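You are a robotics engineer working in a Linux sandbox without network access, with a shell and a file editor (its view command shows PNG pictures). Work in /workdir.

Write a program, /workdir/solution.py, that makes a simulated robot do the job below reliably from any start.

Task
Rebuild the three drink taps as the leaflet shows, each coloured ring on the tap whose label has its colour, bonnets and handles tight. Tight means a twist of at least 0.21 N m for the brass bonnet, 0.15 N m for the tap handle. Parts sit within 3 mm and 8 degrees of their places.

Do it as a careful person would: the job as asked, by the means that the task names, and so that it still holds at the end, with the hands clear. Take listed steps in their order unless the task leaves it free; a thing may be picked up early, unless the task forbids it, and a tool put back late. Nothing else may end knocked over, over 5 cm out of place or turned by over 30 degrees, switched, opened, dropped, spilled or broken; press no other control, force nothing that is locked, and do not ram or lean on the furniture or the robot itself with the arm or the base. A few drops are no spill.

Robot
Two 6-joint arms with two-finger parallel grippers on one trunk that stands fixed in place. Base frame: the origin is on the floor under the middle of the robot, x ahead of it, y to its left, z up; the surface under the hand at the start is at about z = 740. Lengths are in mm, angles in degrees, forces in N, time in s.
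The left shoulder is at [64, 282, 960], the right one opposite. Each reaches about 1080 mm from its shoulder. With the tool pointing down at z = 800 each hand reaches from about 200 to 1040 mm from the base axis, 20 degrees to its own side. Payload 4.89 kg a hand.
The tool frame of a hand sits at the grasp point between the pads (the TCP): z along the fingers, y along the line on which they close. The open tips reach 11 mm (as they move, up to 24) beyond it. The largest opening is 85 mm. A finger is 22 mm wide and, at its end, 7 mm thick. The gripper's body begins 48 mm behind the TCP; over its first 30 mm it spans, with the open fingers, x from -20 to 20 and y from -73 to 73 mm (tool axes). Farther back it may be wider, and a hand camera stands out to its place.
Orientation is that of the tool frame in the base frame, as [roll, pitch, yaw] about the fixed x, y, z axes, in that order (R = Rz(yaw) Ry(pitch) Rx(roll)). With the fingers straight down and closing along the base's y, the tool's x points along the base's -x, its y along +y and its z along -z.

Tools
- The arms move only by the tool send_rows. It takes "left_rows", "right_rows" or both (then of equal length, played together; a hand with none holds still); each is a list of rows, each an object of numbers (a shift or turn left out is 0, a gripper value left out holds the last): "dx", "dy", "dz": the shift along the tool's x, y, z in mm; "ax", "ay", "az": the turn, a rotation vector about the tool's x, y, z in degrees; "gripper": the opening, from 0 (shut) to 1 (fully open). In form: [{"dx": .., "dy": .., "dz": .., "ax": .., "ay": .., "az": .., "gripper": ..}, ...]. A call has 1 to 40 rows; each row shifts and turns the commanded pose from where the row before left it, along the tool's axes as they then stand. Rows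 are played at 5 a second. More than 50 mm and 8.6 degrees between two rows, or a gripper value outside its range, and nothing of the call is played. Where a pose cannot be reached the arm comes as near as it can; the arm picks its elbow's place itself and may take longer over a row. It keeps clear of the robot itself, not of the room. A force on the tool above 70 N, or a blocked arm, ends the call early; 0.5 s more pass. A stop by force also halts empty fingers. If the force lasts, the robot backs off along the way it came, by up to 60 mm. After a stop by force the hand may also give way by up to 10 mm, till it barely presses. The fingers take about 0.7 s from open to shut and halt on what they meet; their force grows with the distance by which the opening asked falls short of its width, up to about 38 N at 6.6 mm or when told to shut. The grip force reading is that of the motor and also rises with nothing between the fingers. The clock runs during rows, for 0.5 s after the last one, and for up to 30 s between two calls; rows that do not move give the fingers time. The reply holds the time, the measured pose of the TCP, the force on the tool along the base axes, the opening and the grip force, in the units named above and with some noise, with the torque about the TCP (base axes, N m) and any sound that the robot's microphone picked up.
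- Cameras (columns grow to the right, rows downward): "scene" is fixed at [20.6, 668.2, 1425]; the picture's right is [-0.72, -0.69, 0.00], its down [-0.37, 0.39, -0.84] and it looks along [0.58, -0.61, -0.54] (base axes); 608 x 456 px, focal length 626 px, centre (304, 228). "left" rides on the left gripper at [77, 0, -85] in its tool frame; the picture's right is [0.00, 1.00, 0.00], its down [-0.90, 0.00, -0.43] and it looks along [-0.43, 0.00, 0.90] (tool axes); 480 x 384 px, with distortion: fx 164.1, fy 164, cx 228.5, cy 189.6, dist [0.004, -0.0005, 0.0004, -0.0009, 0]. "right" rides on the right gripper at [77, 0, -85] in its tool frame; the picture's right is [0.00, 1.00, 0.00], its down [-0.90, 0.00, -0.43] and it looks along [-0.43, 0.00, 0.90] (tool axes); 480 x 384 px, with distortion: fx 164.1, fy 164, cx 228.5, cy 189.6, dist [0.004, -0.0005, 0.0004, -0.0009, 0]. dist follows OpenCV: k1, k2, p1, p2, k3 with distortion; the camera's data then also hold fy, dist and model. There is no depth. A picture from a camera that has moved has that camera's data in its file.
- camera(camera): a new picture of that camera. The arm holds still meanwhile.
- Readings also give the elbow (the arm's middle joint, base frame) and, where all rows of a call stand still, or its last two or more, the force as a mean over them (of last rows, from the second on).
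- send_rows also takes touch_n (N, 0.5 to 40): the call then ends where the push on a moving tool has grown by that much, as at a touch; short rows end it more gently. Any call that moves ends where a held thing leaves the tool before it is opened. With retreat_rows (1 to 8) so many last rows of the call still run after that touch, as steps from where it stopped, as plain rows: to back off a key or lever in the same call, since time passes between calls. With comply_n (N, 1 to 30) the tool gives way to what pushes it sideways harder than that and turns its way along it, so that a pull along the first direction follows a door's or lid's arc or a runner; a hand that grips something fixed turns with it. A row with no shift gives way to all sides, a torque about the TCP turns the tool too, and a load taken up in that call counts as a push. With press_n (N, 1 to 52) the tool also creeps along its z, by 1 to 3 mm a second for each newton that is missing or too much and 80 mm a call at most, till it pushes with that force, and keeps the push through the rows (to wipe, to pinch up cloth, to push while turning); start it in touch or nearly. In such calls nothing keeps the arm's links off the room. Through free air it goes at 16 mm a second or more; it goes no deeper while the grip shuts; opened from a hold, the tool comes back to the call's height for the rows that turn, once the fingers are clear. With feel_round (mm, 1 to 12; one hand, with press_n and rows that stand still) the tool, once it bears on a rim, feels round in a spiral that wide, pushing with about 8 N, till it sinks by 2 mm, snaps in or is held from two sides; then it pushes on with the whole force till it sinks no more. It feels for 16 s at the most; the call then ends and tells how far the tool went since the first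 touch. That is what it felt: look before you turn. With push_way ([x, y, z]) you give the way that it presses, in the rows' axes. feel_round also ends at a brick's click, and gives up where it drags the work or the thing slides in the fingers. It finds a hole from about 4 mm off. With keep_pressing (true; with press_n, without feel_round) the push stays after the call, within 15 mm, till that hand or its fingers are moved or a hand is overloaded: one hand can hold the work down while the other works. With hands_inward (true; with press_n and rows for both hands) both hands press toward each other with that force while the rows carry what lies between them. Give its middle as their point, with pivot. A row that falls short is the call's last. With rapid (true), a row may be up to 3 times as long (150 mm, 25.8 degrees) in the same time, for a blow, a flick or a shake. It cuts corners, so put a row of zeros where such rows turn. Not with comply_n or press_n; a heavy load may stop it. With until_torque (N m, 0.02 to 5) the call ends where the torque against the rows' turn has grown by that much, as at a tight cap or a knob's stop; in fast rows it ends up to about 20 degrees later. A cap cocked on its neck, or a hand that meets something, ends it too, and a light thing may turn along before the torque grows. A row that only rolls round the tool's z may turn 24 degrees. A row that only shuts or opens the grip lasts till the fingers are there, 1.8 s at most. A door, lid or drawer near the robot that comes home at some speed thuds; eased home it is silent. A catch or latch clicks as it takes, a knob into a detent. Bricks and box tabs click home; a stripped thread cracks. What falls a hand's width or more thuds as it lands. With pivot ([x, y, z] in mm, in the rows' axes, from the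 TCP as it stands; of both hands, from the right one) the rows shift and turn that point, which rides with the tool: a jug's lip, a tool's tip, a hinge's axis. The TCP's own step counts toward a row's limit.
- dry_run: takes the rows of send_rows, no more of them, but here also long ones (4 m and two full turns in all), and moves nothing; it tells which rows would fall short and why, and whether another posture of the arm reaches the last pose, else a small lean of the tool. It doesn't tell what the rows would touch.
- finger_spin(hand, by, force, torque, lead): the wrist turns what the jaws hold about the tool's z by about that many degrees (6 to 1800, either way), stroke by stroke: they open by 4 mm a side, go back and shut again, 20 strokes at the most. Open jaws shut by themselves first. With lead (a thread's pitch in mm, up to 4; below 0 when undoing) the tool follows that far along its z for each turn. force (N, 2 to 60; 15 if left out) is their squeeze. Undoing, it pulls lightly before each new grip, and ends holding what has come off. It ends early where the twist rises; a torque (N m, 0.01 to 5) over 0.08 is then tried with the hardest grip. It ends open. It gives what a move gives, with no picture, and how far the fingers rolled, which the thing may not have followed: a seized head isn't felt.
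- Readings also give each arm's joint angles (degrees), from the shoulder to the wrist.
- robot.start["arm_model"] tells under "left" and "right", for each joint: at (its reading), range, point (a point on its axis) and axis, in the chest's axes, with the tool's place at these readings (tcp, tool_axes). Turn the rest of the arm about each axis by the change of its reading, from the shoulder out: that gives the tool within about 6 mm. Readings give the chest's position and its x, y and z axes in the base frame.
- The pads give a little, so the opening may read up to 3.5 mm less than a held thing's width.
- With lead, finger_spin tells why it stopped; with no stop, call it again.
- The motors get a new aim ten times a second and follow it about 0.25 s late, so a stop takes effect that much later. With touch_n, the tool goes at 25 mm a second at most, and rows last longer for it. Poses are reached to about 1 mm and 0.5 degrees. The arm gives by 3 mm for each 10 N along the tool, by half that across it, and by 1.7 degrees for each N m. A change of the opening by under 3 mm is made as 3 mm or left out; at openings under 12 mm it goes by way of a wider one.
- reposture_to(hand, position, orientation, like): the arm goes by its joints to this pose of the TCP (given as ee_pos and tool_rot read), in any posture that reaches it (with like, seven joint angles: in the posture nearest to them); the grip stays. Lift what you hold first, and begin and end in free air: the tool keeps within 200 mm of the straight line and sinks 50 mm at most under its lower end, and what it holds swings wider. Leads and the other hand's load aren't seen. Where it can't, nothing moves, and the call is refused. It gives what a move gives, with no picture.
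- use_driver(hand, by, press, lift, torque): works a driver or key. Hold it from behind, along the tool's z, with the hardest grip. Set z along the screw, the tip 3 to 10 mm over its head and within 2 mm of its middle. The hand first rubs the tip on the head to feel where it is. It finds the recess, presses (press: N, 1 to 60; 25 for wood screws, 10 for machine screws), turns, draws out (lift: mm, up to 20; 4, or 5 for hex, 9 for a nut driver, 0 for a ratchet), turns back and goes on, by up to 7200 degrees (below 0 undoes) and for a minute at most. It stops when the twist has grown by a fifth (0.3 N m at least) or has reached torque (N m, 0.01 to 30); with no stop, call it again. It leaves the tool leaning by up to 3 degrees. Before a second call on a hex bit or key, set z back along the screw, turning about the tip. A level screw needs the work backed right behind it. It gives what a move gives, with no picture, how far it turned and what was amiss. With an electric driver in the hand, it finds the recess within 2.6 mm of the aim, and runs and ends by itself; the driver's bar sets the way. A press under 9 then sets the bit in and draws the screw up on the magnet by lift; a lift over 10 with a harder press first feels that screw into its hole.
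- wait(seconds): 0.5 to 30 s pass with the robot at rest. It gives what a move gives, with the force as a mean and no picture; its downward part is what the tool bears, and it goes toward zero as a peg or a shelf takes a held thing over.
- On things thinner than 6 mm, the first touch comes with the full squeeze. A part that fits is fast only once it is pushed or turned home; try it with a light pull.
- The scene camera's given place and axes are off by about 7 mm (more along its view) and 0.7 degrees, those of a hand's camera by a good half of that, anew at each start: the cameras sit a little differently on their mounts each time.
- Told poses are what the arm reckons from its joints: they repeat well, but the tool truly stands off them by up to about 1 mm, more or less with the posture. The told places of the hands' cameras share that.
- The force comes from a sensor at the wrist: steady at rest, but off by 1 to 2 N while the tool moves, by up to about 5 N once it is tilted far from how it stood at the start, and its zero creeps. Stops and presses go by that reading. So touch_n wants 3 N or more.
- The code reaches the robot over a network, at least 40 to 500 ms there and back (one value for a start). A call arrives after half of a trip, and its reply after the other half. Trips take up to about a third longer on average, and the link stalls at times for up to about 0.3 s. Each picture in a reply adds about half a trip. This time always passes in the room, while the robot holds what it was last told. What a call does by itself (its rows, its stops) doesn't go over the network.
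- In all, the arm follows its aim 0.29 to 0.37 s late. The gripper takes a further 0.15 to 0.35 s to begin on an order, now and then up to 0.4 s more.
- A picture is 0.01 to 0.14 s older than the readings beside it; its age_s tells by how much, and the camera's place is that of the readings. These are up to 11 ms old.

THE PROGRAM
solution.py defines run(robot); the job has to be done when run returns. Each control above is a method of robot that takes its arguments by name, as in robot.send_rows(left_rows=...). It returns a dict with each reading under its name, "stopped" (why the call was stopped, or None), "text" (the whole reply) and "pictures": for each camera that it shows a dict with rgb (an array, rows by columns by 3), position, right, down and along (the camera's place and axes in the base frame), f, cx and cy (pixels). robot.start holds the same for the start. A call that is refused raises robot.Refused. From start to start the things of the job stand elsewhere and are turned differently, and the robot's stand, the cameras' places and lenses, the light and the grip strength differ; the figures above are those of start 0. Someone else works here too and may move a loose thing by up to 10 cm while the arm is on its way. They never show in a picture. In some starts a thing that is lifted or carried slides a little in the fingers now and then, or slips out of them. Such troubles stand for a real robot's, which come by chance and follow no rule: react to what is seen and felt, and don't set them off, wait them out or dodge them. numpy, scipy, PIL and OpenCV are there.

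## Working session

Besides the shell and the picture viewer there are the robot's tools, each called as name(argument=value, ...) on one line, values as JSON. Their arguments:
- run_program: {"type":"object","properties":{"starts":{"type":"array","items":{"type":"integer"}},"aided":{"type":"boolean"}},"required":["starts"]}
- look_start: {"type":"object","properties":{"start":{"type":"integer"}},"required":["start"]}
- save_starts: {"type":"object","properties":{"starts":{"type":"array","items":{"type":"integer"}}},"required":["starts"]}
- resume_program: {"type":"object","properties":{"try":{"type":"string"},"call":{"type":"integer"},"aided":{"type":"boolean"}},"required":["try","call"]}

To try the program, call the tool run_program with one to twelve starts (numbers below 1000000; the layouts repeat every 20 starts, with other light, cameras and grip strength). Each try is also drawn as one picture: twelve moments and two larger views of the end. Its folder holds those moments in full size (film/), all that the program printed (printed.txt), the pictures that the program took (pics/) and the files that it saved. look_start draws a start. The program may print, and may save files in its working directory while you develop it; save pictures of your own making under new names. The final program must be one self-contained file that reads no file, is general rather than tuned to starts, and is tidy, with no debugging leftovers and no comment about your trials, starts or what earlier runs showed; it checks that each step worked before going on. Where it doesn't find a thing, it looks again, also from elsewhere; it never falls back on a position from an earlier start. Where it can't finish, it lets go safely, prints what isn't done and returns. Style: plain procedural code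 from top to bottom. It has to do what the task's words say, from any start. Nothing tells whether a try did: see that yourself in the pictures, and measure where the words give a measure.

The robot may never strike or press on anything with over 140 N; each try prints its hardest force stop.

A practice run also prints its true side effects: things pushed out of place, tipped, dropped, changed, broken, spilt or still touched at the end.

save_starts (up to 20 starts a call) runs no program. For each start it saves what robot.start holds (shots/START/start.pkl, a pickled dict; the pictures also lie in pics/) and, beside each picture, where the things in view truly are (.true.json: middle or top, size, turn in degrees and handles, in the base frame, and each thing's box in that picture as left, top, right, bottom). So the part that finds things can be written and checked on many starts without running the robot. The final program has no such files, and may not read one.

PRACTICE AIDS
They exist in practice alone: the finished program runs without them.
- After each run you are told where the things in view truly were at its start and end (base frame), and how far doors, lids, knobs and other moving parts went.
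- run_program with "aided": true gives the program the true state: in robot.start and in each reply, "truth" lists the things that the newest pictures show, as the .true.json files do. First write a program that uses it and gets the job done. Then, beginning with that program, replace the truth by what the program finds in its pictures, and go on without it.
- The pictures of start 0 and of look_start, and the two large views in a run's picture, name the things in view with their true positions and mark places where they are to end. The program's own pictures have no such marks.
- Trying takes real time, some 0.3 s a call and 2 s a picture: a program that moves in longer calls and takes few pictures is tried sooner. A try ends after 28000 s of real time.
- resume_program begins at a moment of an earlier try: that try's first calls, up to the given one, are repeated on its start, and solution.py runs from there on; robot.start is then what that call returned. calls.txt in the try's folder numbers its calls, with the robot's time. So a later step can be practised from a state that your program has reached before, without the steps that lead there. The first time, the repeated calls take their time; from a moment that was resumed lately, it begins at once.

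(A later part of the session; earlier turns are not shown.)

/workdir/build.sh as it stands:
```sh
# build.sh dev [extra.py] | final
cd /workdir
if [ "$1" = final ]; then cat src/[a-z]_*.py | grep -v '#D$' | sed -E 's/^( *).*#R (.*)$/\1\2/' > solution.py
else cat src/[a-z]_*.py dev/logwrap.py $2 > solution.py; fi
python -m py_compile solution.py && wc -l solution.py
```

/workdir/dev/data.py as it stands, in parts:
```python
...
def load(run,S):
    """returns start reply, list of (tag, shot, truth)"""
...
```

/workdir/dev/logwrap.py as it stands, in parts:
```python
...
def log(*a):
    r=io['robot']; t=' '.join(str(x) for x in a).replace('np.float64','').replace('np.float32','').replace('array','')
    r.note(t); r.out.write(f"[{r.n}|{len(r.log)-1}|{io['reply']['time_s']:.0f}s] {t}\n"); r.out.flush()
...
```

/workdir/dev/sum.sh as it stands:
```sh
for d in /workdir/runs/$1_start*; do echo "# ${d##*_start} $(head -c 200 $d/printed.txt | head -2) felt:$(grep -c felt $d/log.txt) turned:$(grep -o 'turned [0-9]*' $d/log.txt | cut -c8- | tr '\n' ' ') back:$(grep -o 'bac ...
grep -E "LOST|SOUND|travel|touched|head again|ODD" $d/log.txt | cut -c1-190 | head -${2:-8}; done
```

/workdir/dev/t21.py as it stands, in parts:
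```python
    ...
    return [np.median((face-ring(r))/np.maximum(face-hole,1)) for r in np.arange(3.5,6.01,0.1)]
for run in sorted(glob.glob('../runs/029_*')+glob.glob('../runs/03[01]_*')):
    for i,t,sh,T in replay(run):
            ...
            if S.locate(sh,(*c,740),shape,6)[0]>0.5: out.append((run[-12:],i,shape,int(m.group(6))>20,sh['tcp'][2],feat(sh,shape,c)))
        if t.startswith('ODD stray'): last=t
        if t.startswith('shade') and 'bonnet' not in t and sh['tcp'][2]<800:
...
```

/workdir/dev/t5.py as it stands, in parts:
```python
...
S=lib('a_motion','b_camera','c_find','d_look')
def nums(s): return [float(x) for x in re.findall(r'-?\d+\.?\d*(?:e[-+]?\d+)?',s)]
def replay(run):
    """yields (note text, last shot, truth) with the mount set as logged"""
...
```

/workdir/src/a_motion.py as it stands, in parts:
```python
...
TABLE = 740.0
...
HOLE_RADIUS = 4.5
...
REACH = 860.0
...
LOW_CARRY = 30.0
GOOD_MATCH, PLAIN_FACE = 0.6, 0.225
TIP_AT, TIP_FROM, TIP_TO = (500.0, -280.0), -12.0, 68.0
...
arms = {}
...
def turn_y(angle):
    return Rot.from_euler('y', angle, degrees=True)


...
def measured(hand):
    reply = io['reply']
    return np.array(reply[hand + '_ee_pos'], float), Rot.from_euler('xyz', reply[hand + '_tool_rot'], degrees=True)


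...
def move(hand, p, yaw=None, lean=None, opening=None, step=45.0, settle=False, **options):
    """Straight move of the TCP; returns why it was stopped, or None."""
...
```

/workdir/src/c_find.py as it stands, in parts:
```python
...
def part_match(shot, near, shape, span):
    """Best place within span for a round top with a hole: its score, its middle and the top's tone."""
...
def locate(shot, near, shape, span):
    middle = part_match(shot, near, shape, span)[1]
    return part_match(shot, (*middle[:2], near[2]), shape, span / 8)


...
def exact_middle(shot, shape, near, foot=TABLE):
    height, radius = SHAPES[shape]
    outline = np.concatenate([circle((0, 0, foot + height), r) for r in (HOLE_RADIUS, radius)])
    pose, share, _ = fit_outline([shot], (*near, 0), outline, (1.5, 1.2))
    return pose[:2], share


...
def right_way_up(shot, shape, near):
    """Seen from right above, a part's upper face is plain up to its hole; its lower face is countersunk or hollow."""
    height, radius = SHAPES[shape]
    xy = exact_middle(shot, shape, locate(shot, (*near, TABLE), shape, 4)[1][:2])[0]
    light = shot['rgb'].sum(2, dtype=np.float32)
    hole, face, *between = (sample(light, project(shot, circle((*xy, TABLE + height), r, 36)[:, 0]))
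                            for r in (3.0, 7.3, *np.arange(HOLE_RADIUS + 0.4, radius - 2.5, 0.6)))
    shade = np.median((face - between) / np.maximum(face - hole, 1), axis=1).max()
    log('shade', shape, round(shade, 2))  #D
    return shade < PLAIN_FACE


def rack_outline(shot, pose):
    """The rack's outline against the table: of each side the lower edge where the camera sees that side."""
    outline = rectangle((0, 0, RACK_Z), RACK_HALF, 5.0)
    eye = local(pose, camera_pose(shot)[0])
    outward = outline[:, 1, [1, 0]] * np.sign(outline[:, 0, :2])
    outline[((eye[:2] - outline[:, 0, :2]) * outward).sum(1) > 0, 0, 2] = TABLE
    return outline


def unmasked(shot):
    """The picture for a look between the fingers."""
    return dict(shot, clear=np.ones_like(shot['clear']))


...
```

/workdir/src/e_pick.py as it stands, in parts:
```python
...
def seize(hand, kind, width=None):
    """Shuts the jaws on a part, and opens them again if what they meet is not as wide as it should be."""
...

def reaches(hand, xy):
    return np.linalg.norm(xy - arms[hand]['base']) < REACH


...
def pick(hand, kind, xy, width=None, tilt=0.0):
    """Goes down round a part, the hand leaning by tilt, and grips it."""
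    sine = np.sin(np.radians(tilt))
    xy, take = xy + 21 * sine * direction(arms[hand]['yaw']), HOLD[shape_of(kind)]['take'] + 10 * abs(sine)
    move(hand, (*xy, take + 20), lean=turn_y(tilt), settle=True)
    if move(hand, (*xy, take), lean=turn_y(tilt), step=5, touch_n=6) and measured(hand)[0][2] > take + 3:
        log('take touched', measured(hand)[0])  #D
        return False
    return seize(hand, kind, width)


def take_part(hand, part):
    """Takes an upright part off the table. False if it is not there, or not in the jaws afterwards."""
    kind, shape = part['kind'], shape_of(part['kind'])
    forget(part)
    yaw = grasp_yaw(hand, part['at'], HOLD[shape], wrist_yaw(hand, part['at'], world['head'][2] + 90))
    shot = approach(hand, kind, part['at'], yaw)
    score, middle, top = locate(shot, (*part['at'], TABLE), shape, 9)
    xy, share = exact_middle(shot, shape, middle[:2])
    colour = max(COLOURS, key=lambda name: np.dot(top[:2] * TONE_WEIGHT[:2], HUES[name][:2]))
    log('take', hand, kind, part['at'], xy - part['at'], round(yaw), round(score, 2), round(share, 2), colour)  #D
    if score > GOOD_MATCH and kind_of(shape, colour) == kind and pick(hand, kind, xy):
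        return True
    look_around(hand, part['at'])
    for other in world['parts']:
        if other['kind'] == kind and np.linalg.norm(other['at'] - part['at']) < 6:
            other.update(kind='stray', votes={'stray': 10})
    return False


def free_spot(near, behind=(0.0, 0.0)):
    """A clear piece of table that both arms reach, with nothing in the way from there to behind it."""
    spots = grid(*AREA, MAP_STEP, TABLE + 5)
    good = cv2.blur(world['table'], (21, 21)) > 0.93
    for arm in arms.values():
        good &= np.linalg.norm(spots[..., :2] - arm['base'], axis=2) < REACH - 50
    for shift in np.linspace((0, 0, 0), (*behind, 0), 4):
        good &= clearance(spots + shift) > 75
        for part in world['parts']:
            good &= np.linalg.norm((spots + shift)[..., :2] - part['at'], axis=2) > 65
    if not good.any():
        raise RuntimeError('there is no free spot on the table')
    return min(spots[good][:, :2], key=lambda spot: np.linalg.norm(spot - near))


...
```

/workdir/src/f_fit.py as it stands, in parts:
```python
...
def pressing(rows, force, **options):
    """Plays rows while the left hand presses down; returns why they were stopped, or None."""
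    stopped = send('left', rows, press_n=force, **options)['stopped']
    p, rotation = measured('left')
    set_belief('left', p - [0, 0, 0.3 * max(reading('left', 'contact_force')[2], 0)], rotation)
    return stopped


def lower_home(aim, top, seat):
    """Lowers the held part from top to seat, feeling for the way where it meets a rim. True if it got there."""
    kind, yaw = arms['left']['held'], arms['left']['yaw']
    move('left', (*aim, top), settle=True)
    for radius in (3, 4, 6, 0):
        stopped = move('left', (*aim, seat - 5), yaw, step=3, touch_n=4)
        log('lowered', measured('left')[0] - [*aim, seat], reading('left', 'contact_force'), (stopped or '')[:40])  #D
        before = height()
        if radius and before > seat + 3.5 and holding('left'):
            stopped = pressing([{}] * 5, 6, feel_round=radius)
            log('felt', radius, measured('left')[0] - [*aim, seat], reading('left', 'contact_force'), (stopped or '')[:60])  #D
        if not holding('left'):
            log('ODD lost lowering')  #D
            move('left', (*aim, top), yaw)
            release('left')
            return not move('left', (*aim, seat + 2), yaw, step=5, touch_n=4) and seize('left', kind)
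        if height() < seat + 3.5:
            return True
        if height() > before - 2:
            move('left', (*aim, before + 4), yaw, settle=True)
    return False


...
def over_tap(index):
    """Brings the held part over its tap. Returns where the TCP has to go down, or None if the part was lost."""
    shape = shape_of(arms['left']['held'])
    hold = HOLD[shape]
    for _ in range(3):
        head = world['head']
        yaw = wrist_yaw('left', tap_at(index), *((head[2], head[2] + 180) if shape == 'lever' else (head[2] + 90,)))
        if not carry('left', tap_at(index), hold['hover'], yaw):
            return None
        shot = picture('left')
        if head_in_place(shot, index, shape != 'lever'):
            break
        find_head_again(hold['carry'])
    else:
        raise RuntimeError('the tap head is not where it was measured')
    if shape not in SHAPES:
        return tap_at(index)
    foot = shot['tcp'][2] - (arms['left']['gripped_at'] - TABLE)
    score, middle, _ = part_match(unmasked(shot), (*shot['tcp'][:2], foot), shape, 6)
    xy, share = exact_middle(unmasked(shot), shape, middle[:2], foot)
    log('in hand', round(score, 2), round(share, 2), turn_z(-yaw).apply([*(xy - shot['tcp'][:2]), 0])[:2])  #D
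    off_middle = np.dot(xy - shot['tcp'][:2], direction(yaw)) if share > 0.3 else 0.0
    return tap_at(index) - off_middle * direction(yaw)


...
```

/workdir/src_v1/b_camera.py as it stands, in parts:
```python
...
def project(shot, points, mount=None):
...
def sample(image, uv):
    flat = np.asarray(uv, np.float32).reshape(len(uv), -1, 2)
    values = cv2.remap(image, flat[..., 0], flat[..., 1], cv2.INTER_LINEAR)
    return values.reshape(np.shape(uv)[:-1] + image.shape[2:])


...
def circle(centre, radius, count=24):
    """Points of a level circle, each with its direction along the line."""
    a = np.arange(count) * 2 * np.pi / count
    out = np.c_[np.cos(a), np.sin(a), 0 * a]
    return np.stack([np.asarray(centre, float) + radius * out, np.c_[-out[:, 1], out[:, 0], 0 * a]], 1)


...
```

```bash
cd /workdir; python - <<'E'
import re
p='src/c_find.py'; s=open(p).read()
old=s[s.index("    hole, face, *between ="):s.index("def rack_outline")]
new='''    hole, inside, face, *between = (sample(light, project(shot, circle((*xy, TABLE + height), r, 36)[:, 0]))
                                    for r in (3.0, HOLE_RADIUS - 0.9, 7.3, *np.arange(HOLE_RADIUS + 0.9, radius - 2.5, 0.6)))
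    contrast = np.maximum(face - hole, 1)
    shade, blur = np.median((face - between) / contrast, axis=1).max(), np.median((inside - hole) / contrast)
    log('shade', shape, round(shade - 0.3 * blur, 3), round(shade, 2), round(blur, 2))  #D
    return shade - 0.3 * blur < PLAIN_FACE


'''
s=s.replace(old,new); open(p,'w').write(s)
p='src/a_motion.py'; s=open(p).read()
s=s.replace("GOOD_MATCH, PLAIN_FACE = 0.6, 0.225","GOOD_MATCH, PLAIN_FACE = 0.6, 0.04"); open(p,'w').write(s)
E
sh build.sh dev; cat dev/t5.py | head -50
cat > dev/t22.py <<'E'
from t5 import *
np.set_printoptions(precision=2)
got=[]
S.log=lambda *a: got.append(a)
out=[]
for run in sorted(glob.glob('../runs/029_*')+glob.glob('../runs/03[01]_*')):
    for i,t,sh,T in replay(run):
        m=re.match(r'INSPECT (\w+) (bush|bonnet|\w+ ring) (\d+) (-?\d+) (\[.*\]) (\d+)',t)
        if m and m.group(3)!='775':
            c=eval(m.group(5))[:2]; shape=m.group(2).split()[-1]
            if S.locate(sh,(*c,740),shape,6)[0]>0.5:
                S.right_way_up(sh,shape,c); out.append((shape,int(m.group(6))>20,round(sh['tcp'][2]/10)*10,got[-1][2],run[-12:],i))
        if t.startswith('ODD stray'): last=t
        if t.startswith('shade'):
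            c=nums(last.split("',")[1])[:2]; S.right_way_up(sh,t.split()[1],c); out.append((t.split()[1],nums(t)[0]>0.22,round(sh['tcp'][2]/10)*10,got[-1][2],run[-12:],i))
import collections
G=collections.defaultdict(list)
for o in out: G[o[:3]].append(o[3])
for k in sorted(G): print(k,len(G[k]),round(float(min(G[k])),3),round(float(max(G[k])),3))
E
cd dev; python t22.py
```

```text
1163 solution.py
from data import *
import re
np.set_printoptions(precision=1,suppress=True,linewidth=200)
S=lib('a_motion','b_camera','c_find','d_look')
def nums(s): return [float(x) for x in re.findall(r'-?\d+\.?\d*(?:e[-+]?\d+)?',s)]
def replay(run):
    """yields (note text, last shot, truth) with the mount set as logged"""
    log=pickle.load(open(run+'/log.pkl','rb')); rb=FakeRobot(unpack(log[0][2])); S.begin(rb); S.world.clear(); sh=T=None
    for n,kw,r in log:
        if n=='note' and kw[0].startswith('rough'): S.world.update({k:np.array(v) for k,v in eval(kw[0][6:]).items() if v is not None})
        if n=='note' and kw[0].startswith('calibrated'): v=nums(kw[0]); S.world['head']=np.array(v[:3]); S.arms['left']['mount']=np.array(v[4:10])
        if n=='note' and kw[0].startswith('parts'): RACK=np.array(nums(kw[0].split('] [')[1])[:3]); S.world['rack']=RACK; break
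    for i,(n,kw,r) in enumerate(log[1:],1):
        if n=='camera':
            if kw['camera']=='scene': continue
            r=unpack(r); rb.camera=lambda camera,r=r: r; sh=S.picture(kw['camera']); T=r.get('truth'); yield i,'camera',sh,T
        elif n=='note':
            if kw[0].startswith('calibrated'):
                v=nums(kw[0]); S.world['head']=np.array(v[:3]); S.arms['left']['mount']=np.array(v[4:10])
            if kw[0].startswith('right calibrated'): S.arms['right']['mount']=np.array(nums(kw[0])[4:10])
            yield i,kw[0],sh,T
        else: S.io['reply']=r
if __name__=='__main__':
  for run in sorted(glob.glob('/workdir/runs/02[02]_start*')):
    out=[]; sh_all=[]
    for i,t,sh,T in replay(run):
        if re.match(r'head \d',t):
            k=int(t[5]); res=[]
            for reaches in ((1.5,1.2),(4,2,1.5)):
                pose,share,_=S.fit_outline([sh],S.world['head'],S.head_outline(False),reaches)
                res.append((share,np.hypot(*(S.place(pose,(S.TAP_X[k],0,0))[:2]-S.tap_at(k))),pose))
            sh_all.append(res[0][0])
            if abs(res[0][1]-res[1][1])>0.5 or res[0][0]<0.75: out.append(f'{i}: n {res[0][0]:.2f} {res[0][1]:.1f} w {res[1][0]:.2f} {res[1][1]:.1f}')
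            best=max(res,key=lambda r:r[0])
            if best[1]>0.6: S.world['head']=best[2]
        if t.startswith('rack ['): S.world['rack']=np.array(nums(t)[:3])
        if t.startswith('rack near'):
            res=[]
            for reaches in ((1.5,1.2),(3,2)):
                pose,share,_=S.fit_outline([sh],S.world['rack'],S.rack_outline(sh,S.world['rack']),reaches)
                res.append((share,np.hypot(*(pose-S.world['rack'])[:2])))
            if max(res[0][1],res[1][1])>1.5 or res[0][0]<0.45: out.append(f'R{i}: n {res[0][0]:.2f} {res[0][1]:.1f} w {res[1][0]:.2f} {res[1][1]:.1f}')
    print(run[-3:],f'min {min(sh_all):.2f}',' | '.join(out))
('bonnet', False, 780) 20 -0.004 0.123
('bonnet', True, 780) 2 0.456 0.618
('bush', False, 770) 12 -0.017 0.017
('bush', False, 780) 12 -0.017 0.006
('bush', False, 790) 12 -0.022 0.018
('bush', False, 800) 1 -0.01 -0.01
('bush', False, 830) 14 -0.041 -0.016
('bush', True, 770) 4 0.077 0.113
('bush', True, 780) 7 0.068 0.103
('bush', True, 790) 4 0.066 0.135
('ring', False, 770) 20 -0.038 0.023
('ring', False, 780) 7 -0.031 0.002
('ring', False, 790) 20 -0.028 0.023
('ring', True, 770) 11 0.086 0.305
('ring', True, 780) 6 0.056 0.19
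('ring', True, 790) 14 0.069 0.289
```

```bash
cd /workdir; python - <<'E'
def sub(p,a,b):
    s=open(p).read(); assert s.count(a)==1,(p,a,s.count(a)); open(p,'w').write(s.replace(a,b))
sub('src/a_motion.py',"GOOD_MATCH, PLAIN_FACE = 0.6, 0.04","GOOD_MATCH = 0.6\nPLAIN_FACE = {'bush': 0.04, 'ring': 0.04, 'bonnet': 0.28}")
sub('src/c_find.py',"0.3 * blur < PLAIN_FACE","0.3 * blur < PLAIN_FACE[shape]")
sub('src/e_pick.py','''def reaches(hand, xy):
    return np.linalg.norm(xy - arms[hand]['base']) < REACH
''','''def reaches(hand, xy, margin=0.0):
    """Whether the hand gets down to the table there: neither too far out, nor too close beside the trunk."""
    return (np.linalg.norm(xy - arms[hand]['base'], axis=-1) < REACH - margin) & (xy[..., 0] > 200 + 0.4 * abs(xy[..., 1]) + margin)
''')
sub('src/e_pick.py','''    for arm in arms.values():
        good &= np.linalg.norm(spots[..., :2] - arm['base'], axis=2) < REACH - 50
''','''    for hand in arms:
        good &= reaches(hand, spots[..., :2], 50)
''')
sub('src/e_pick.py','''    if move(hand, (*xy, take), lean=turn_y(tilt), step=5, touch_n=6) and measured(hand)[0][2] > take + 3:
        log('take touched', measured(hand)[0])  #D
        return False
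    return seize(hand, kind, width)
''','''    move(hand, (*xy, take), lean=turn_y(tilt), step=5, touch_n=6)
    log('take touched' if measured(hand)[0][2] > take + 3 else 'down', measured(hand)[0][2] - take)  #D
    return measured(hand)[0][2] < take + 3 and seize(hand, kind, width)
''')
sub('src/e_pick.py','''    xy, share = exact_middle(shot, shape, middle[:2])
''','''    xy, share = exact_middle(shot, shape, middle[:2])  #R xy = exact_middle(shot, shape, middle[:2])[0]
''')
sub('src/f_fit.py','''        stopped = move('left', (*aim, seat - 5), yaw, step=3, touch_n=4)
''','''        stopped = move('left', (*aim, seat - 5), yaw, step=3, touch_n=4)  #R move('left', (*aim, seat - 5), yaw, step=3, touch_n=4)
''')
sub('src/f_fit.py','''            stopped = pressing([{}] * 5, 6, feel_round=radius)
''','''            stopped = pressing([{}] * 5, 6, feel_round=radius)  #R pressing([{}] * 5, 6, feel_round=radius)
''')
sub('src/f_fit.py','''    score, middle, _ = part_match(unmasked(shot), (*shot['tcp'][:2], foot), shape, 6)
''','''    score, middle, _ = part_match(unmasked(shot), (*shot['tcp'][:2], foot), shape, 6)  #R middle = part_match(unmasked(shot), (*shot['tcp'][:2], foot), shape, 6)[1]
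''')
E
sh build.sh final; python dev/lint.py solution.py; cat dev/lint.py; python - <<'E'
import pickle,glob,numpy as np
# how far from the aim does the hand end after the unsettled last descent in pick?
out=[]
for run in sorted(glob.glob('/workdir/runs/028_*')):
    log=pickle.load(open(run+'/log.pkl','rb'))
    for n,kw,r in log:
        if n=='send_rows' and kw.get('touch_n')==6:
            h='left' if 'left_rows' in kw else 'right'
            out.append(r[h+'_ee_pos'][2])
print(np.array(sorted(out)))
E
```

```text
1102 solution.py
unused globals []
longest 133
import ast, builtins, sys, symtable
src = open(sys.argv[1]).read()
tree = ast.parse(src)
top = symtable.symtable(src, 'x', 'exec')
defined = {s.get_name() for s in top.get_symbols() if s.is_assigned() or s.is_imported() or s.is_namespace()}
used = set()
def walk(t):
    for s in t.get_symbols():
        if s.is_global() and s.is_referenced():
            used.add(s.get_name())
            if s.get_name() not in defined and not hasattr(builtins, s.get_name()):
                print('undefined', s.get_name(), 'in', t.get_name())
    for c in t.get_children():
        walk(c)
walk(top)
print('unused globals', sorted(defined - used - {'run'}))
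for f in ast.walk(tree):
    if isinstance(f, ast.FunctionDef):
        st = {n.id for n in ast.walk(f) if isinstance(n, ast.Name) and isinstance(n.ctx, ast.Store)} | {a.arg for a in f.args.args}
        ld = {n.id for n in ast.walk(f) if isinstance(n, ast.Name) and isinstance(n.ctx, ast.Load)}
        if st - ld - {'_'}:
            print('unused local', f.name, st - ld - {'_'})
print('longest', max(map(len, src.splitlines())))
[764.4 764.6 764.6 764.6 764.6 764.7 764.7 764.8 764.8 764.9 764.9 764.9
 765.  765.  765.1 765.2 765.2 765.2 765.2 765.2 765.3 765.3 765.3 765.4
 765.5 765.6 765.6 765.6 765.6 765.7 765.7 765.7 765.7 765.7 765.8 765.8
 765.8 765.8 765.8 765.8 765.9 765.9 765.9 765.9 765.9 765.9 766.  766.
 766.  766.  766.  766.  766.  766.  766.1 766.1 766.1 766.1 766.1 766.2
 766.2 766.2 766.2 766.2 766.3 766.3 766.3 766.4 766.5 766.9 811.2 811.6
 811.8 811.8 811.8 811.9 812.  812.  812.1 812.1 812.1 812.2 812.2 812.3
 812.3 812.3 812.5 812.9 847.3 847.4 847.5 847.6 847.6 847.8 847.9 847.9
 848.  848.  848.2 848.2 848.2 848.3 848.3 848.4 848.5 848.7]
```

```bash
cd /workdir; grep -n "def reaches" -A4 src/e_pick.py; grep -n "PLAIN_FACE" src/*.py; sh build.sh dev; tail -5 solution.py
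```

```text
52:def reaches(hand, xy, margin=0.0):
53-    """Whether the hand gets down to the table there: neither too far out, nor too close beside the trunk."""
54-    return (np.linalg.norm(xy - arms[hand]['base'], axis=-1) < REACH - margin) & (xy[..., 0] > 200 + 0.4 * abs(xy[..., 1]) + margin)
55-
56-
src/a_motion.py:38:PLAIN_FACE = {'bush': 0.04, 'ring': 0.04, 'bonnet': 0.28}
src/c_find.py:232:    return shade - 0.3 * blur < PLAIN_FACE[shape]
1164 solution.py
def run(robot):
    robot=Log(robot)
    try: (main if 'main' in globals() else real_run)(robot)
    finally:
        log('END'); robot.save()
```

run_program(starts=[215,216,217,218,219,220,221,222,223,224,225,226], aided=true)

```text
start 215: the program ran to its end; ended at 1022 s after 536 calls; force stops 0; side effects: none; picture: runs/033_start215/film.png
truly, at the start (base frame, mm): tap head middle [614.0, 69.0, 796.0], turned -93.0 degrees; tap lever middle [564.0, 287.0, 777.0], turned -76.0 degrees; nylon bush middle [498.0, 49.0, 744.0], turned 6.0 degrees; blue ring middle [661.0, -375.0, 747.0], turned -162.0 degrees; tap lever middle [623.0, 301.0, 777.0], turned -76.0 degrees; nylon bush middle [370.0, -122.0, 744.0], turned -69.0 degrees; red ring middle [638.0, -180.0, 747.0], turned -87.0 degrees; tap lever middle [681.0, 315.0, 777.0], turned -76.0 degrees; nylon bush middle [501.0, -124.0, 744.0], turned 108.0 degrees; yellow ring middle [426.0, -164.0, 747.0], turned -2.0 degrees; brass bonnet middle [412.0, 18.0, 750.0], turned -145.0 degrees; tap handle middle [550.0, 345.0, 810.0], turned 104.0 degrees; brass bonnet middle [564.0, -115.0, 750.0], turned 82.0 degrees; tap handle middle [608.0, 359.0, 810.0], turned 104.0 degrees; brass bonnet middle [475.0, -342.0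, 750.0], turned 118.0 degrees; tap handle middle [667.0, 373.0, 810.0], turned 104.0 degrees
truly, at the end (base frame, mm): tap head middle [613.0, 69.0, 796.0], turned -93.0 degrees; blue ring middle [598.0, 160.0, 872.0], turned -160.0 degrees; red ring middle [593.0, 70.0, 872.0], turned -80.0 degrees; yellow ring middle [589.0, -20.0, 872.0], turned -3.0 degrees; brass bonnet middle [598.0, 160.0, 854.0], turned -151.0 degrees; tap handle middle [598.0, 160.0, 925.0], turned -49.0 degrees; brass bonnet middle [594.0, 70.0, 854.0], turned 27.0 degrees; tap handle middle [594.0, 70.0, 925.0], turned -49.0 degrees; brass bonnet middle [589.0, -20.0, 854.0], turned 108.0 degrees; tap handle middle [589.0, -20.0, 925.0], turned -34.0 degrees; drying rack middle [615.0, 330.0, 758.0], turned -76.0 degrees

start 216: the program ran to its end; ended at 1150 s after 623 calls; force stops 0; side effects: none; picture: runs/033_start216/film.png
truly, at the start (base frame, mm): tap head middle [686.0, 33.0, 796.0], turned -104.0 degrees; tap lever middle [582.0, 245.0, 777.0], turned -61.0 degrees; nylon bush middle [644.0, -228.0, 744.0], turned 99.0 degrees; blue ring middle [722.0, -170.0, 747.0], turned 22.0 degrees; tap lever middle [634.0, 274.0, 777.0], turned -61.0 degrees; nylon bush middle [839.0, -16.0, 744.0], turned 84.0 degrees; red ring middle [797.0, -162.0, 747.0], turned -44.0 degrees; tap lever middle [686.0, 304.0, 777.0], turned -61.0 degrees; nylon bush middle [564.0, -213.0, 744.0], turned 177.0 degrees; yellow ring middle [528.0, -145.0, 747.0], turned -92.0 degrees; brass bonnet middle [542.0, -12.0, 750.0], turned 179.0 degrees; tap handle middle [552.0, 297.0, 810.0], turned 119.0 degrees; brass bonnet middle [729.0, -237.0, 750.0], turned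 -25.0 degrees; tap handle middle [604.0, 326.0, 810.0], turned 119.0 degrees; brass bonnet middle [592.0, -163.0, 750.0], turned 90.0 degrees; tap handle middle [657.0, 356.0, 810.0], turned 119.0 degrees
truly, at the end (base frame, mm): tap head middle [684.0, 33.0, 796.0], turned -104.0 degrees; blue ring middle [686.0, 126.0, 872.0], turned 18.0 degrees; red ring middle [664.0, 38.0, 872.0], turned -41.0 degrees; tap lever middle [643.0, -49.0, 861.0], turned -109.0 degrees; yellow ring middle [643.0, -49.0, 872.0], turned -100.0 degrees; brass bonnet middle [686.0, 125.0, 854.0], turned 170.0 degrees; tap handle middle [686.0, 126.0, 925.0], turned -48.0 degrees; brass bonnet middle [643.0, -49.0, 854.0], turned -39.0 degrees; tap handle middle [664.0, 38.0, 925.0], turned -64.0 degrees; brass bonnet middle [665.0, 38.0, 854.0], turned 92.0 degrees; tap handle middle [643.0, -49.0, 925.0], turned -59.0 degrees

start 217: the program ran to its end; ended at 941 s after 511 calls; force stops 0; side effects: none; picture: runs/033_start217/film.png
truly, at the start (base frame, mm): tap head middle [610.0, 47.0, 796.0], turned -98.0 degrees; tap lever middle [657.0, 257.0, 777.0], turned -75.0 degrees; nylon bush middle [735.0, -123.0, 744.0], turned 4.0 degrees; blue ring middle [559.0, -138.0, 747.0], turned -76.0 degrees; tap lever middle [715.0, 273.0, 777.0], turned -75.0 degrees; nylon bush middle [396.0, -277.0, 744.0], turned 15.0 degrees; red ring middle [644.0, -158.0, 747.0], turned -147.0 degrees; tap lever middle [773.0, 289.0, 777.0], turned -75.0 degrees; nylon bush middle [480.0, -237.0, 744.0], turned 120.0 degrees; yellow ring middle [413.0, 74.0, 747.0], turned 78.0 degrees; brass bonnet middle [550.0, -283.0, 750.0], turned 68.0 degrees;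 tap handle middle [641.0, 315.0, 810.0], turned 105.0 degrees; brass bonnet middle [489.0, 239.0, 750.0], turned -68.0 degrees; tap handle middle [699.0, 331.0, 810.0], turned 105.0 degrees; brass bonnet middle [630.0, -306.0, 750.0], turned 66.0 degrees; tap handle middle [757.0, 347.0, 810.0], turned 105.0 degrees
truly, at the end (base frame, mm): tap head middle [609.0, 48.0, 796.0], turned -98.0 degrees; blue ring middle [602.0, 140.0, 872.0], turned -76.0 degrees; red ring middle [590.0, 51.0, 872.0], turned 140.0 degrees; yellow ring middle [577.0, -38.0, 872.0], turned 77.0 degrees; brass bonnet middle [590.0, 50.0, 854.0], turned 61.0 degrees; tap handle middle [602.0, 139.0, 925.0], turned -39.0 degrees; brass bonnet middle [602.0, 139.0, 854.0], turned -77.0 degrees; tap handle middle [590.0, 51.0, 925.0], turned -44.0 degrees; brass bonnet middle [577.0, -39.0, 854.0], turned 60.0 degrees; tap handle middle [577.0, -39.0, 925.0], turned -50.0 degrees; catch cup middle [515.0, 660.0, 769.0], turned -90.0 degrees; grind collar middle [595.0, 705.0, 755.0], turned 90.0 degrees

start 218: the program ran to its end; ended at 935 s after 523 calls; force stops 0; side effects: none; picture: runs/033_start218/film.png
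truly, at the start (base frame, mm): tap head middle [621.0, 74.0, 796.0], turned -87.0 degrees; tap lever middle [592.0, 345.0, 777.0], turned -68.0 degrees; nylon bush middle [751.0, -269.0, 744.0], turned 47.0 degrees; blue ring middle [742.0, -89.0, 747.0], turned -42.0 degrees; tap lever middle [648.0, 368.0, 777.0], turned -68.0 degrees; nylon bush middle [421.0, -128.0, 744.0], turned -101.0 degrees; red ring middle [472.0, 42.0, 747.0], turned -129.0 degrees; tap lever middle [703.0, 391.0, 777.0], turned -68.0 degrees; nylon bush middle [669.0, -298.0, 744.0], turned 82.0 degrees; yellow ring middle [452.0, -283.0, 747.0], turned 138.0 degrees; brass bonnet middle [544.0, -143.0, 750.0], turned -116.0 degrees; tap handle middle [570.0, 401.0, 810.0], turned 112.0 degrees; brass bonnet middle [470.0, -67.0, 750.0], turned -31.0 degrees; tap handle middle [625.0, 423.0, 810.0], turned 112.0 degrees; brass bonnet middle [385.0, 121.0, 750.0], turned 60.0 degrees; tap handle middle [680.0, 446.0, 810.0], turned 112.0 degrees
truly, at the end (base frame, mm): tap head middle [620.0, 74.0, 796.0], turned -87.0 degrees; blue ring middle [594.0, 163.0, 872.0], turned -163.0 degrees; red ring middle [600.0, 73.0, 872.0], turned -127.0 degrees; yellow ring middle [605.0, -17.0, 872.0], turned 144.0 degrees; brass bonnet middle [605.0, -17.0, 854.0], turned -113.0 degrees; tap handle middle [594.0, 163.0, 925.0], turned -29.0 degrees; brass bonnet middle [600.0, 73.0, 854.0], turned -37.0 degrees; tap handle middle [600.0, 73.0, 925.0], turned -38.0 degrees; brass bonnet middle [595.0, 163.0, 854.0], turned 61.0 degrees; tap handle middle [605.0, -17.0, 925.0], turned -32.0 degrees; catch cup middle [515.0, 660.0, 769.0], turned -90.0 degrees; grind collar middle [595.0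, 705.0, 755.0], turned 90.0 degrees; drying rack middle [636.0, 396.0, 758.0], turned -68.0 degrees

start 219: the program ran to its end; ended at 896 s after 496 calls; force stops 0; side effects: none; picture: runs/033_start219/film.png
truly, at the start (base frame, mm): tap head middle [645.0, 147.0, 796.0], turned -93.0 degrees; tap lever middle [596.0, 366.0, 777.0], turned -72.0 degrees; nylon bush middle [596.0, -175.0, 744.0], turned 97.0 degrees; blue ring middle [765.0, 12.0, 747.0], turned -12.0 degrees; tap lever middle [653.0, 385.0, 777.0], turned -72.0 degrees; nylon bush middle [701.0, -59.0, 744.0], turned -36.0 degrees; red ring middle [696.0, -123.0, 747.0], turned 45.0 degrees; tap lever middle [710.0, 403.0, 777.0], turned -72.0 degrees; nylon bush middle [521.0, 47.0, 744.0], turned 79.0 degrees; yellow ring middle [536.0, -179.0, 747.0], turned -24.0 degrees; brass bonnet middle [697.0, -241.0, 750.0], turned -54.0 degrees; tap handle middle [577.0, 424.0, 810.0], turned 108.0 degrees; brass bonnet middle [552.0, -67.0, 750.0], turned 176.0 degrees; tap handle middle [634.0, 442.0, 810.0], turned 108.0 degrees; brass bonnet middle [504.0, 199.0, 750.0], turned -177.0 degrees; tap handle middle [692.0, 460.0, 810.0], turned 108.0 degrees
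truly, at the end (base frame, mm): tap head middle [645.0, 148.0, 796.0], turned -93.0 degrees; blue ring middle [630.0, 239.0, 872.0], turned 174.0 degrees; red ring middle [625.0, 149.0, 872.0], turned 42.0 degrees; tap lever middle [620.0, 59.0, 861.0], turned -101.0 degrees; yellow ring middle [620.0, 59.0, 872.0], turned -26.0 degrees; brass bonnet middle [620.0, 59.0, 854.0], turned -64.0 degrees; tap handle middle [630.0, 239.0, 925.0], turned -39.0 degrees; brass bonnet middle [625.0, 149.0, 854.0], turned 169.0 degrees; tap handle middle [625.0, 149.0, 925.0], turned -35.0 degrees; brass bonnet middle [629.0, 239.0, 854.0], turned 176.0 degrees; tap handle middle [620.0, 59.0, 925.0], turned -46.0 degrees; catch cup middle [565.0, 710.0, 769.0], turned -90.0 degrees; drying rack middle [644.0, 413.0, 758.0], turned -72.0 degrees

start 220: the program ran to its end; ended at 1010 s after 521 calls; force stops 0; side effects: none; picture: runs/033_start220/film.png
truly, at the start (base frame, mm): tap head middle [653.0, 103.0, 796.0], turned -86.0 degrees; tap lever middle [584.0, 330.0, 777.0], turned -81.0 degrees; nylon bush middle [580.0, -323.0, 744.0], turned -110.0 degrees; blue ring middle [441.0, 145.0, 747.0], turned 56.0 degrees; tap lever middle [643.0, 340.0, 777.0], turned -81.0 degrees; nylon bush middle [714.0, -236.0, 744.0], turned 24.0 degrees; red ring middle [688.0, -85.0, 747.0], turned -43.0 degrees; tap lever middle [703.0, 349.0, 777.0], turned -81.0 degrees; nylon bush middle [530.0, 78.0, 744.0], turned -54.0 degrees; yellow ring middle [598.0, -109.0, 747.0], turned 36.0 degrees; brass bonnet middle [529.0, -66.0, 750.0], turned -173.0 degrees; tap handle middle [575.0, 389.0, 810.0], turned 99.0 degrees; brass bonnet middle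 [720.0, -292.0, 750.0], turned 48.0 degrees; tap handle middle [634.0, 399.0, 810.0], turned 99.0 degrees; brass bonnet middle [542.0, -137.0, 750.0], turned -3.0 degrees; tap handle middle [693.0, 409.0, 810.0], turned 99.0 degrees
truly, at the end (base frame, mm): tap head middle [651.0, 104.0, 796.0], turned -86.0 degrees; blue ring middle [625.0, 193.0, 872.0], turned 54.0 degrees; red ring middle [631.0, 103.0, 872.0], turned -119.0 degrees; tap lever middle [636.0, 13.0, 861.0], turned -92.0 degrees; yellow ring middle [636.0, 13.0, 872.0], turned 36.0 degrees; brass bonnet middle [625.0, 192.0, 854.0], turned 176.0 degrees; tap handle middle [625.0, 193.0, 925.0], turned -25.0 degrees; brass bonnet middle [637.0, 13.0, 854.0], turned 41.0 degrees; tap handle middle [631.0, 103.0, 925.0], turned -32.0 degrees; brass bonnet middle [631.0, 103.0, 854.0], turned -23.0 degrees; tap handle middle [636.0, 13.0, 925.0], turned -37.0 degrees; drying rack middle [639.0, 369.0, 758.0], turned -81.0 degrees

start 221: the program ran to its end; ended at 1026 s after 542 calls; force stops 0; side effects: none; picture: runs/033_start221/film.png
truly, at the start (base frame, mm): tap head middle [584.0, 62.0, 796.0], turned -13.0 degrees; tap lever middle [675.0, 244.0, 777.0], turned -74.0 degrees; nylon bush middle [823.0, 7.0, 744.0], turned 172.0 degrees; blue ring middle [594.0, -376.0, 747.0], turned -20.0 degrees; tap lever middle [732.0, 261.0, 777.0], turned -74.0 degrees; nylon bush middle [771.0, -279.0, 744.0], turned 47.0 degrees; red ring middle [557.0, -227.0, 747.0], turned -128.0 degrees; tap lever middle [790.0, 278.0, 777.0], turned -74.0 degrees; nylon bush middle [717.0, -239.0, 744.0], turned 24.0 degrees; yellow ring middle [584.0, -110.0, 747.0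], turned 57.0 degrees; brass bonnet middle [501.0, -303.0, 750.0], turned -174.0 degrees; tap handle middle [658.0, 302.0, 810.0], turned 106.0 degrees; brass bonnet middle [721.0, -102.0, 750.0], turned 36.0 degrees; tap handle middle [716.0, 319.0, 810.0], turned 106.0 degrees; brass bonnet middle [805.0, -87.0, 750.0], turned 65.0 degrees; tap handle middle [773.0, 335.0, 810.0], turned 106.0 degrees
truly, at the end (base frame, mm): tap head middle [584.0, 62.0, 796.0], turned -13.0 degrees; blue ring middle [492.0, 63.0, 872.0], turned -18.0 degrees; red ring middle [579.0, 43.0, 872.0], turned -128.0 degrees; yellow ring middle [667.0, 23.0, 872.0], turned 56.0 degrees; brass bonnet middle [580.0, 43.0, 854.0], turned 180.0 degrees; tap handle middle [492.0, 63.0, 925.0], turned 34.0 degrees; brass bonnet middle [492.0, 63.0, 854.0], turned 29.0 degrees; tap handle middle [579.0, 43.0, 925.0], turned 42.0 degrees; brass bonnet middle [667.0, 23.0, 854.0], turned 55.0 degrees; tap handle middle [667.0, 23.0, 925.0], turned 36.0 degrees; catch cup middle [615.0, 610.0, 769.0], turned -90.0 degrees; thumb nut middle [615.0, 690.0, 747.0], turned 90.0 degrees

start 222: the program ran to its end; ended at 1046 s after 549 calls; force stops 0; side effects: none; picture: runs/033_start222/film.png
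truly, at the start (base frame, mm): tap head middle [635.0, -20.0, 796.0], turned -78.0 degrees; tap lever middle [622.0, 332.0, 777.0], turned -122.0 degrees; nylon bush middle [473.0, 204.0, 744.0], turned -179.0 degrees; blue ring middle [479.0, 29.0, 747.0], turned 59.0 degrees; tap lever middle [673.0, 300.0, 777.0], turned -122.0 degrees; nylon bush middle [700.0, -319.0, 744.0], turned -59.0 degrees; red ring middle [523.0, -288.0, 747.0], turned 30.0 degrees; tap lever middle [724.0, 268.0, 777.0], turned -122.0 degrees; nylon bush middle [631.0, -259.0, 744.0], turned -102.0 degrees; yellow ring middle [735.0, -217.0, 747.0], turned 78.0 degrees; brass bonnet middle [377.0, -8.0, 750.0], turned -176.0 degrees; tap handle middle [655.0, 383.0, 810.0], turned 58.0 degrees; brass bonnet middle [478.0, -129.0, 750.0], turned 6.0 degrees; tap handle middle [705.0, 351.0, 810.0], turned 58.0 degrees; brass bonnet middle [379.0, -89.0, 750.0], turned 178.0 degrees; tap handle middle [756.0, 319.0, 810.0], turned 58.0 degrees
truly, at the end (base frame, mm): tap head middle [636.0, -20.0, 796.0], turned -78.0 degrees; blue ring middle [597.0, 65.0, 872.0], turned 61.0 degrees; red ring middle [616.0, -24.0, 872.0], turned 30.0 degrees; yellow ring middle [635.0, -112.0, 872.0], turned 79.0 degrees; brass bonnet middle [598.0, 64.0, 854.0], turned 175.0 degrees; tap handle middle [597.0, 64.0, 925.0], turned -27.0 degrees; brass bonnet middle [635.0, -112.0, 854.0], turned 4.0 degrees; tap handle middle [616.0, -24.0, 925.0], turned -23.0 degrees; brass bonnet middle [616.0, -24.0, 854.0], turned 173.0 degrees; tap handle middle [635.0, -112.0, 925.0], turned -32.0 degrees

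start 223: the program ran to its end; ended at 1189 s after 556 calls; force stops 0; side effects: none; picture: runs/033_start223/film.png
truly, at the start (base frame, mm): tap head middle [493.0, -48.0, 796.0], turned -175.0 degrees; tap lever middle [624.0, 250.0, 777.0], turned -73.0 degrees; nylon bush middle [674.0, 39.0, 744.0], turned 163.0 degrees; blue ring middle [640.0, -283.0, 747.0], turned 84.0 degrees; tap lever middle [681.0, 268.0, 777.0], turned -73.0 degrees; nylon bush middle [724.0, -2.0, 744.0], turned -68.0 degrees; red ring middle [568.0, -284.0, 747.0], turned -140.0 degrees; tap lever middle [739.0, 285.0, 777.0], turned -73.0 degrees; nylon bush middle [713.0, -178.0, 744.0], turned 53.0 degrees; yellow ring middle [690.0, -282.0, 747.0], turned 123.0 degrees; brass bonnet middle [600.0, -208.0, 750.0], turned -104.0 degrees; tap handle middle [606.0, 308.0, 810.0], turned 107.0 degrees; brass bonnet middle [652.0, -349.0, 750.0], turned -94.0 degrees; tap handle middle [664.0, 325.0, 810.0], turned 107.0 degrees; brass bonnet middle [465.0, -325.0, 750.0], turned 21.0 degrees; tap handle middle [721.0, 343.0, 810.0], turned 107.0 degrees
truly, at the end (base frame, mm): tap head middle [493.0, -48.0, 796.0], turned -174.0 degrees; blue ring middle [581.0, -19.0, 872.0], turned 165.0 degrees; red ring middle [491.0, -28.0, 872.0], turned -139.0 degrees; tap lever middle [402.0, -36.0, 861.0], turned -179.0 degrees; yellow ring middle [402.0, -36.0, 872.0], turned -60.0 degrees; brass bonnet middle [581.0, -19.0, 854.0], turned -69.0 degrees; tap handle middle [581.0, -19.0, 925.0], turned -129.0 degrees; brass bonnet middle [402.0, -37.0, 854.0], turned -105.0 degrees; tap handle middle [491.0, -28.0, 925.0], turned -112.0 degrees; brass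 bonnet middle [491.0, -28.0, 854.0], turned 12.0 degrees; tap handle middle [402.0, -36.0, 925.0], turned -115.0 degrees

start 224: the program ran to its end; ended at 1132 s after 513 calls; force stops 0; side effects: none; picture: runs/033_start224/film.png
truly, at the start (base frame, mm): tap head middle [591.0, 27.0, 796.0], turned 79.0 degrees; tap lever middle [479.0, 277.0, 777.0], turned -112.0 degrees; nylon bush middle [447.0, 123.0, 744.0], turned -179.0 degrees; blue ring middle [639.0, -165.0, 747.0], turned 17.0 degrees; tap lever middle [534.0, 255.0, 777.0], turned -112.0 degrees; nylon bush middle [584.0, -257.0, 744.0], turned 81.0 degrees; red ring middle [431.0, -109.0, 747.0], turned -113.0 degrees; tap lever middle [590.0, 232.0, 777.0], turned -112.0 degrees; nylon bush middle [799.0, 73.0, 744.0], turned 88.0 degrees; yellow ring middle [701.0, -166.0, 747.0], turned 2.0 degrees; brass bonnet middle [360.0, -143.0, 750.0], turned 81.0 degrees; tap handle middle [501.0, 333.0, 810.0], turned 68.0 degrees; brass bonnet middle [519.0, -228.0, 750.0], turned 150.0 degrees; tap handle middle [557.0, 310.0, 810.0], turned 68.0 degrees; brass bonnet middle [522.0, -287.0, 750.0], turned 151.0 degrees; tap handle middle [613.0, 288.0, 810.0], turned 68.0 degrees
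truly, at the end (base frame, mm): tap head middle [592.0, 26.0, 796.0], turned 79.0 degrees; blue ring middle [595.0, -66.0, 872.0], turned -72.0 degrees; red ring middle [611.0, 22.0, 872.0], turned 87.0 degrees; yellow ring middle [628.0, 111.0, 872.0], turned 5.0 degrees; brass bonnet middle [594.0, -66.0, 854.0], turned 67.0 degrees; tap handle middle [594.0, -66.0, 925.0], turned 132.0 degrees; brass bonnet middle [611.0, 23.0, 854.0], turned 91.0 degrees; tap handle middle [611.0, 22.0, 925.0], turned 132.0 degrees; brass bonnet middle [628.0, 111.0, 854.0], turned 151.0 degrees; tap handle middle [628.0, 111.0, 925.0], turned 132.0 degrees; catch cup middle [515.0, 610.0, 769.0], turned -90.0 degrees; thumb nut middle [515.0, 690.0, 747.0], turned 90.0 degrees; grind collar middle [595.0, 655.0, 755.0], turned 90.0 degrees; drying rack middle [546.0, 282.0, 758.0], turned -112.0 degrees

start 225: the program ran to its end; ended at 1090 s after 529 calls; force stops 0; side effects: none; picture: runs/033_start225/film.png
truly, at the start (base frame, mm): tap head middle [594.0, 61.0, 796.0], turned -92.0 degrees; tap lever middle [600.0, 312.0, 777.0], turned -88.0 degrees; nylon bush middle [374.0, 6.0, 744.0], turned -81.0 degrees; blue ring middle [394.0, -68.0, 747.0], turned 84.0 degrees; tap lever middle [660.0, 314.0, 777.0], turned -88.0 degrees; nylon bush middle [530.0, -135.0, 744.0], turned 149.0 degrees; red ring middle [620.0, -192.0, 747.0], turned 149.0 degrees; tap lever middle [720.0, 316.0, 777.0], turned -88.0 degrees; nylon bush middle [742.0, -14.0, 744.0], turned 49.0 degrees; yellow ring middle [728.0, -385.0, 747.0], turned 100.0 degrees; brass bonnet middle [384.0, -300.0, 750.0], turned 53.0 degrees; tap handle middle [598.0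, 372.0, 810.0], turned 92.0 degrees; brass bonnet middle [441.0, 17.0, 750.0], turned -97.0 degrees; tap handle middle [658.0, 374.0, 810.0], turned 92.0 degrees; brass bonnet middle [722.0, -283.0, 750.0], turned -159.0 degrees; tap handle middle [718.0, 375.0, 810.0], turned 92.0 degrees
truly, at the end (base frame, mm): tap head middle [594.0, 61.0, 796.0], turned -93.0 degrees; blue ring middle [578.0, 152.0, 872.0], turned 91.0 degrees; red ring middle [574.0, 63.0, 872.0], turned 149.0 degrees; yellow ring middle [569.0, -28.0, 872.0], turned 107.0 degrees; brass bonnet middle [574.0, 62.0, 854.0], turned 41.0 degrees; tap handle middle [578.0, 152.0, 925.0], turned -29.0 degrees; brass bonnet middle [578.0, 152.0, 854.0], turned -98.0 degrees; tap handle middle [574.0, 62.0, 925.0], turned -39.0 degrees; brass bonnet middle [569.0, -28.0, 854.0], turned -154.0 degrees; tap handle middle [569.0, -28.0, 925.0], turned -43.0 degrees; catch cup middle [515.0, 610.0, 769.0], turned -90.0 degrees

start 226: the program ran to its end; ended at 1013 s after 527 calls; force stops 0; side effects: none; picture: runs/033_start226/film.png
truly, at the start (base frame, mm): tap head middle [647.0, -12.0, 796.0], turned -103.0 degrees; tap lever middle [562.0, 228.0, 777.0], turned -69.0 degrees; nylon bush middle [734.0, -216.0, 744.0], turned 95.0 degrees; blue ring middle [471.0, -268.0, 747.0], turned 113.0 degrees; tap lever middle [619.0, 250.0, 777.0], turned -69.0 degrees; nylon bush middle [389.0, -158.0, 744.0], turned -107.0 degrees; red ring middle [480.0, -73.0, 747.0], turned 61.0 degrees; tap lever middle [675.0, 271.0, 777.0], turned -69.0 degrees; nylon bush middle [451.0, -149.0, 744.0], turned 68.0 degrees; yellow ring middle [369.0, -99.0, 747.0],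 turned -131.0 degrees; brass bonnet middle [648.0, -307.0, 750.0], turned 37.0 degrees; tap handle middle [541.0, 285.0, 810.0], turned 111.0 degrees; brass bonnet middle [665.0, -396.0, 750.0], turned 110.0 degrees; tap handle middle [597.0, 306.0, 810.0], turned 111.0 degrees; brass bonnet middle [556.0, -296.0, 750.0], turned -68.0 degrees; tap handle middle [653.0, 327.0, 810.0], turned 111.0 degrees
truly, at the end (base frame, mm): tap head middle [647.0, -12.0, 796.0], turned -103.0 degrees; blue ring middle [647.0, 80.0, 872.0], turned 122.0 degrees; red ring middle [627.0, -7.0, 872.0], turned 67.0 degrees; yellow ring middle [607.0, -95.0, 872.0], turned -126.0 degrees; brass bonnet middle [627.0, -8.0, 854.0], turned 37.0 degrees; tap handle middle [647.0, 80.0, 925.0], turned -55.0 degrees; brass bonnet middle [607.0, -95.0, 854.0], turned 114.0 degrees; tap handle middle [627.0, -7.0, 925.0], turned -54.0 degrees; brass bonnet middle [648.0, 80.0, 854.0], turned -63.0 degrees; tap handle middle [607.0, -95.0, 925.0], turned -53.0 degrees; catch cup middle [515.0, 560.0, 769.0], turned -90.0 degrees; grind collar middle [595.0, 605.0, 755.0], turned 90.0 degrees; ring burr middle [590.0, 705.0, 754.0], turned -90.0 degrees
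```

```bash
cd /workdir; sh dev/sum.sh 033; cd dev; cat tilts.py; python tilts.py 033
```

```text
# 215  felt:4 turned:1101 1099 1123 1489 1493 1479  back:-0.23 -0.02 -0.2 
[223|287|355s] travel stopped stopped in row 2 (left hand): the held thing left the tool; the commanded pose is now the measured one [ 564.7 -113.5  795.9]
[223|288|355s] LOST bonnet [ 564.7 -113.5  795.9] 0.0
[233|301|374s] ODD stray bonnet [ 573.5 -115. ] 776 ('bonnet', ([ 572.65, -117.13]), None)
[273|358|463s] ODD stray bonnet [ 475.25 -341.  ] 776 ('bonnet', ([ 474.29, -342.28]), None)
[289|381|488s] ODD stray bonnet [ 440. -295.] 775 ('bonnet', ([ 440.67, -290.32]), None)
# 216  felt:4 turned:1086 1102 1094 1483 1488 1486  back:-0.22 -0.03 -0.17 
[185|229|278s] ODD width bush 0.0
[217|274|328s] travel stopped stopped in row 2 (left hand): the held thing left the tool; the commanded pose is now the measured one [542.3 -12.3 796.6]
[217|275|328s] LOST bonnet [542.3 -12.3 796.6] 0.0
[227|288|348s] ODD stray bonnet [541.5   -9.75] 776 ('bonnet', ([542.52,  -8.39]), None)
[265|343|436s] ODD stray bonnet [ 591.5  -164.25] 776 ('bonnet', ([ 591.75, -163.65]), None)
[306|401|528s] ODD stray bonnet [ 727.5  -237.75] 775 ('bonnet', ([ 728.52, -237.67]), None)
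[322|423|554s] ODD stray bonnet [ 560. -215.] 775 None
[330|432|565s] ODD stray bonnet [ 559.75 -214.5 ] 776 None
# 217  felt:1 turned:1091 1095 1107 1482 1485 1489  back:-0.19 -0.18 -0.23 
# 218  felt:0 turned:1131 1126 1107 1477 1490 1483  back:-0.02 -0.2 0.01 
# 219  felt:2 turned:1092 1110 1123 1485 1481 1489  back:-0.18 -0.15 -0.23 
# 220  felt:1 turned:1137 1123 1134 1478 1484 1488  back:-0.15 -0.04 -0.24 
# 221  felt:1 turned:1087 1114 1092 1493 1484 1489  back:-0.23 -0.21 -0.16 
# 222  felt:10 turned:1087 1089 1104 1492 1487 1486  back:-0.2 -0.23 -0.04 
[138|166|233s] ODD put back
[386|518|706s] ODD stray stray [ 737.5 -217.5] 776 ('yellow ring', ([ 736.3 , -217.99]), None)
# 223  felt:3 turned:1112 1090 1108 1486 1477 1478  back:-0.15 -0.15 -0.18 
[396|524|813s] SOUND heard thud
[396|525|814s] travel stopped stopped in row 4 (right hand): the held thing left the tool; the commanded pose is now the measured one [ 579.8 -200.5  832.6]
[396|526|814s] LOST yellow ring [ 579.8 -200.5  832.6] 0.0
[404|536|829s] ODD stray yellow ring [ 577.25 -201.5 ] 776 ('yellow ring', ([ 577.8 , -201.94]), None)
# 224  felt:1 turned:1107 1096 1127 1487 1487 1488  back:-0.18 -0.01 -0.11 
# 225  felt:3 turned:1108 1107 1090 1476 1485 1487  back:-0.02 -0.21 -0.03 
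[349|459|673s] ODD stray stray [575.  447.5] 776 None
[365|477|705s] ODD stray stray [ 727.5 -375. ] 776 ('yellow ring', ([ 726.91, -385.  ]), None)
# 226  felt:2 turned:1108 1085 1089 1485 1491 1488  back:-0.05 -0.04 -0.02 
# last true state of each part that was seen in the left hand over a tap / at the end
from data import *
for d in sorted(glob.glob(f'/workdir/runs/{sys.argv[1]}_start*')):
    log=pickle.load(open(d+'/log.pkl','rb')); bad=set()
    for n,kw,r in log:
        for t in (r.get('truth') or []):
            if t['centre'][2]>845 and t['tilt']>30: bad.add((t['name'],t['tilt']))
    print(d[-12:],'flipped high:',bad)
033_start215 flipped high: set()
033_start216 flipped high: set()
033_start217 flipped high: set()
033_start218 flipped high: set()
033_start219 flipped high: set()
033_start220 flipped high: set()
033_start221 flipped high: set()
033_start222 flipped high: set()
033_start223 flipped high: set()
033_start224 flipped high: set()
033_start225 flipped high: set()
033_start226 flipped high: set()
```

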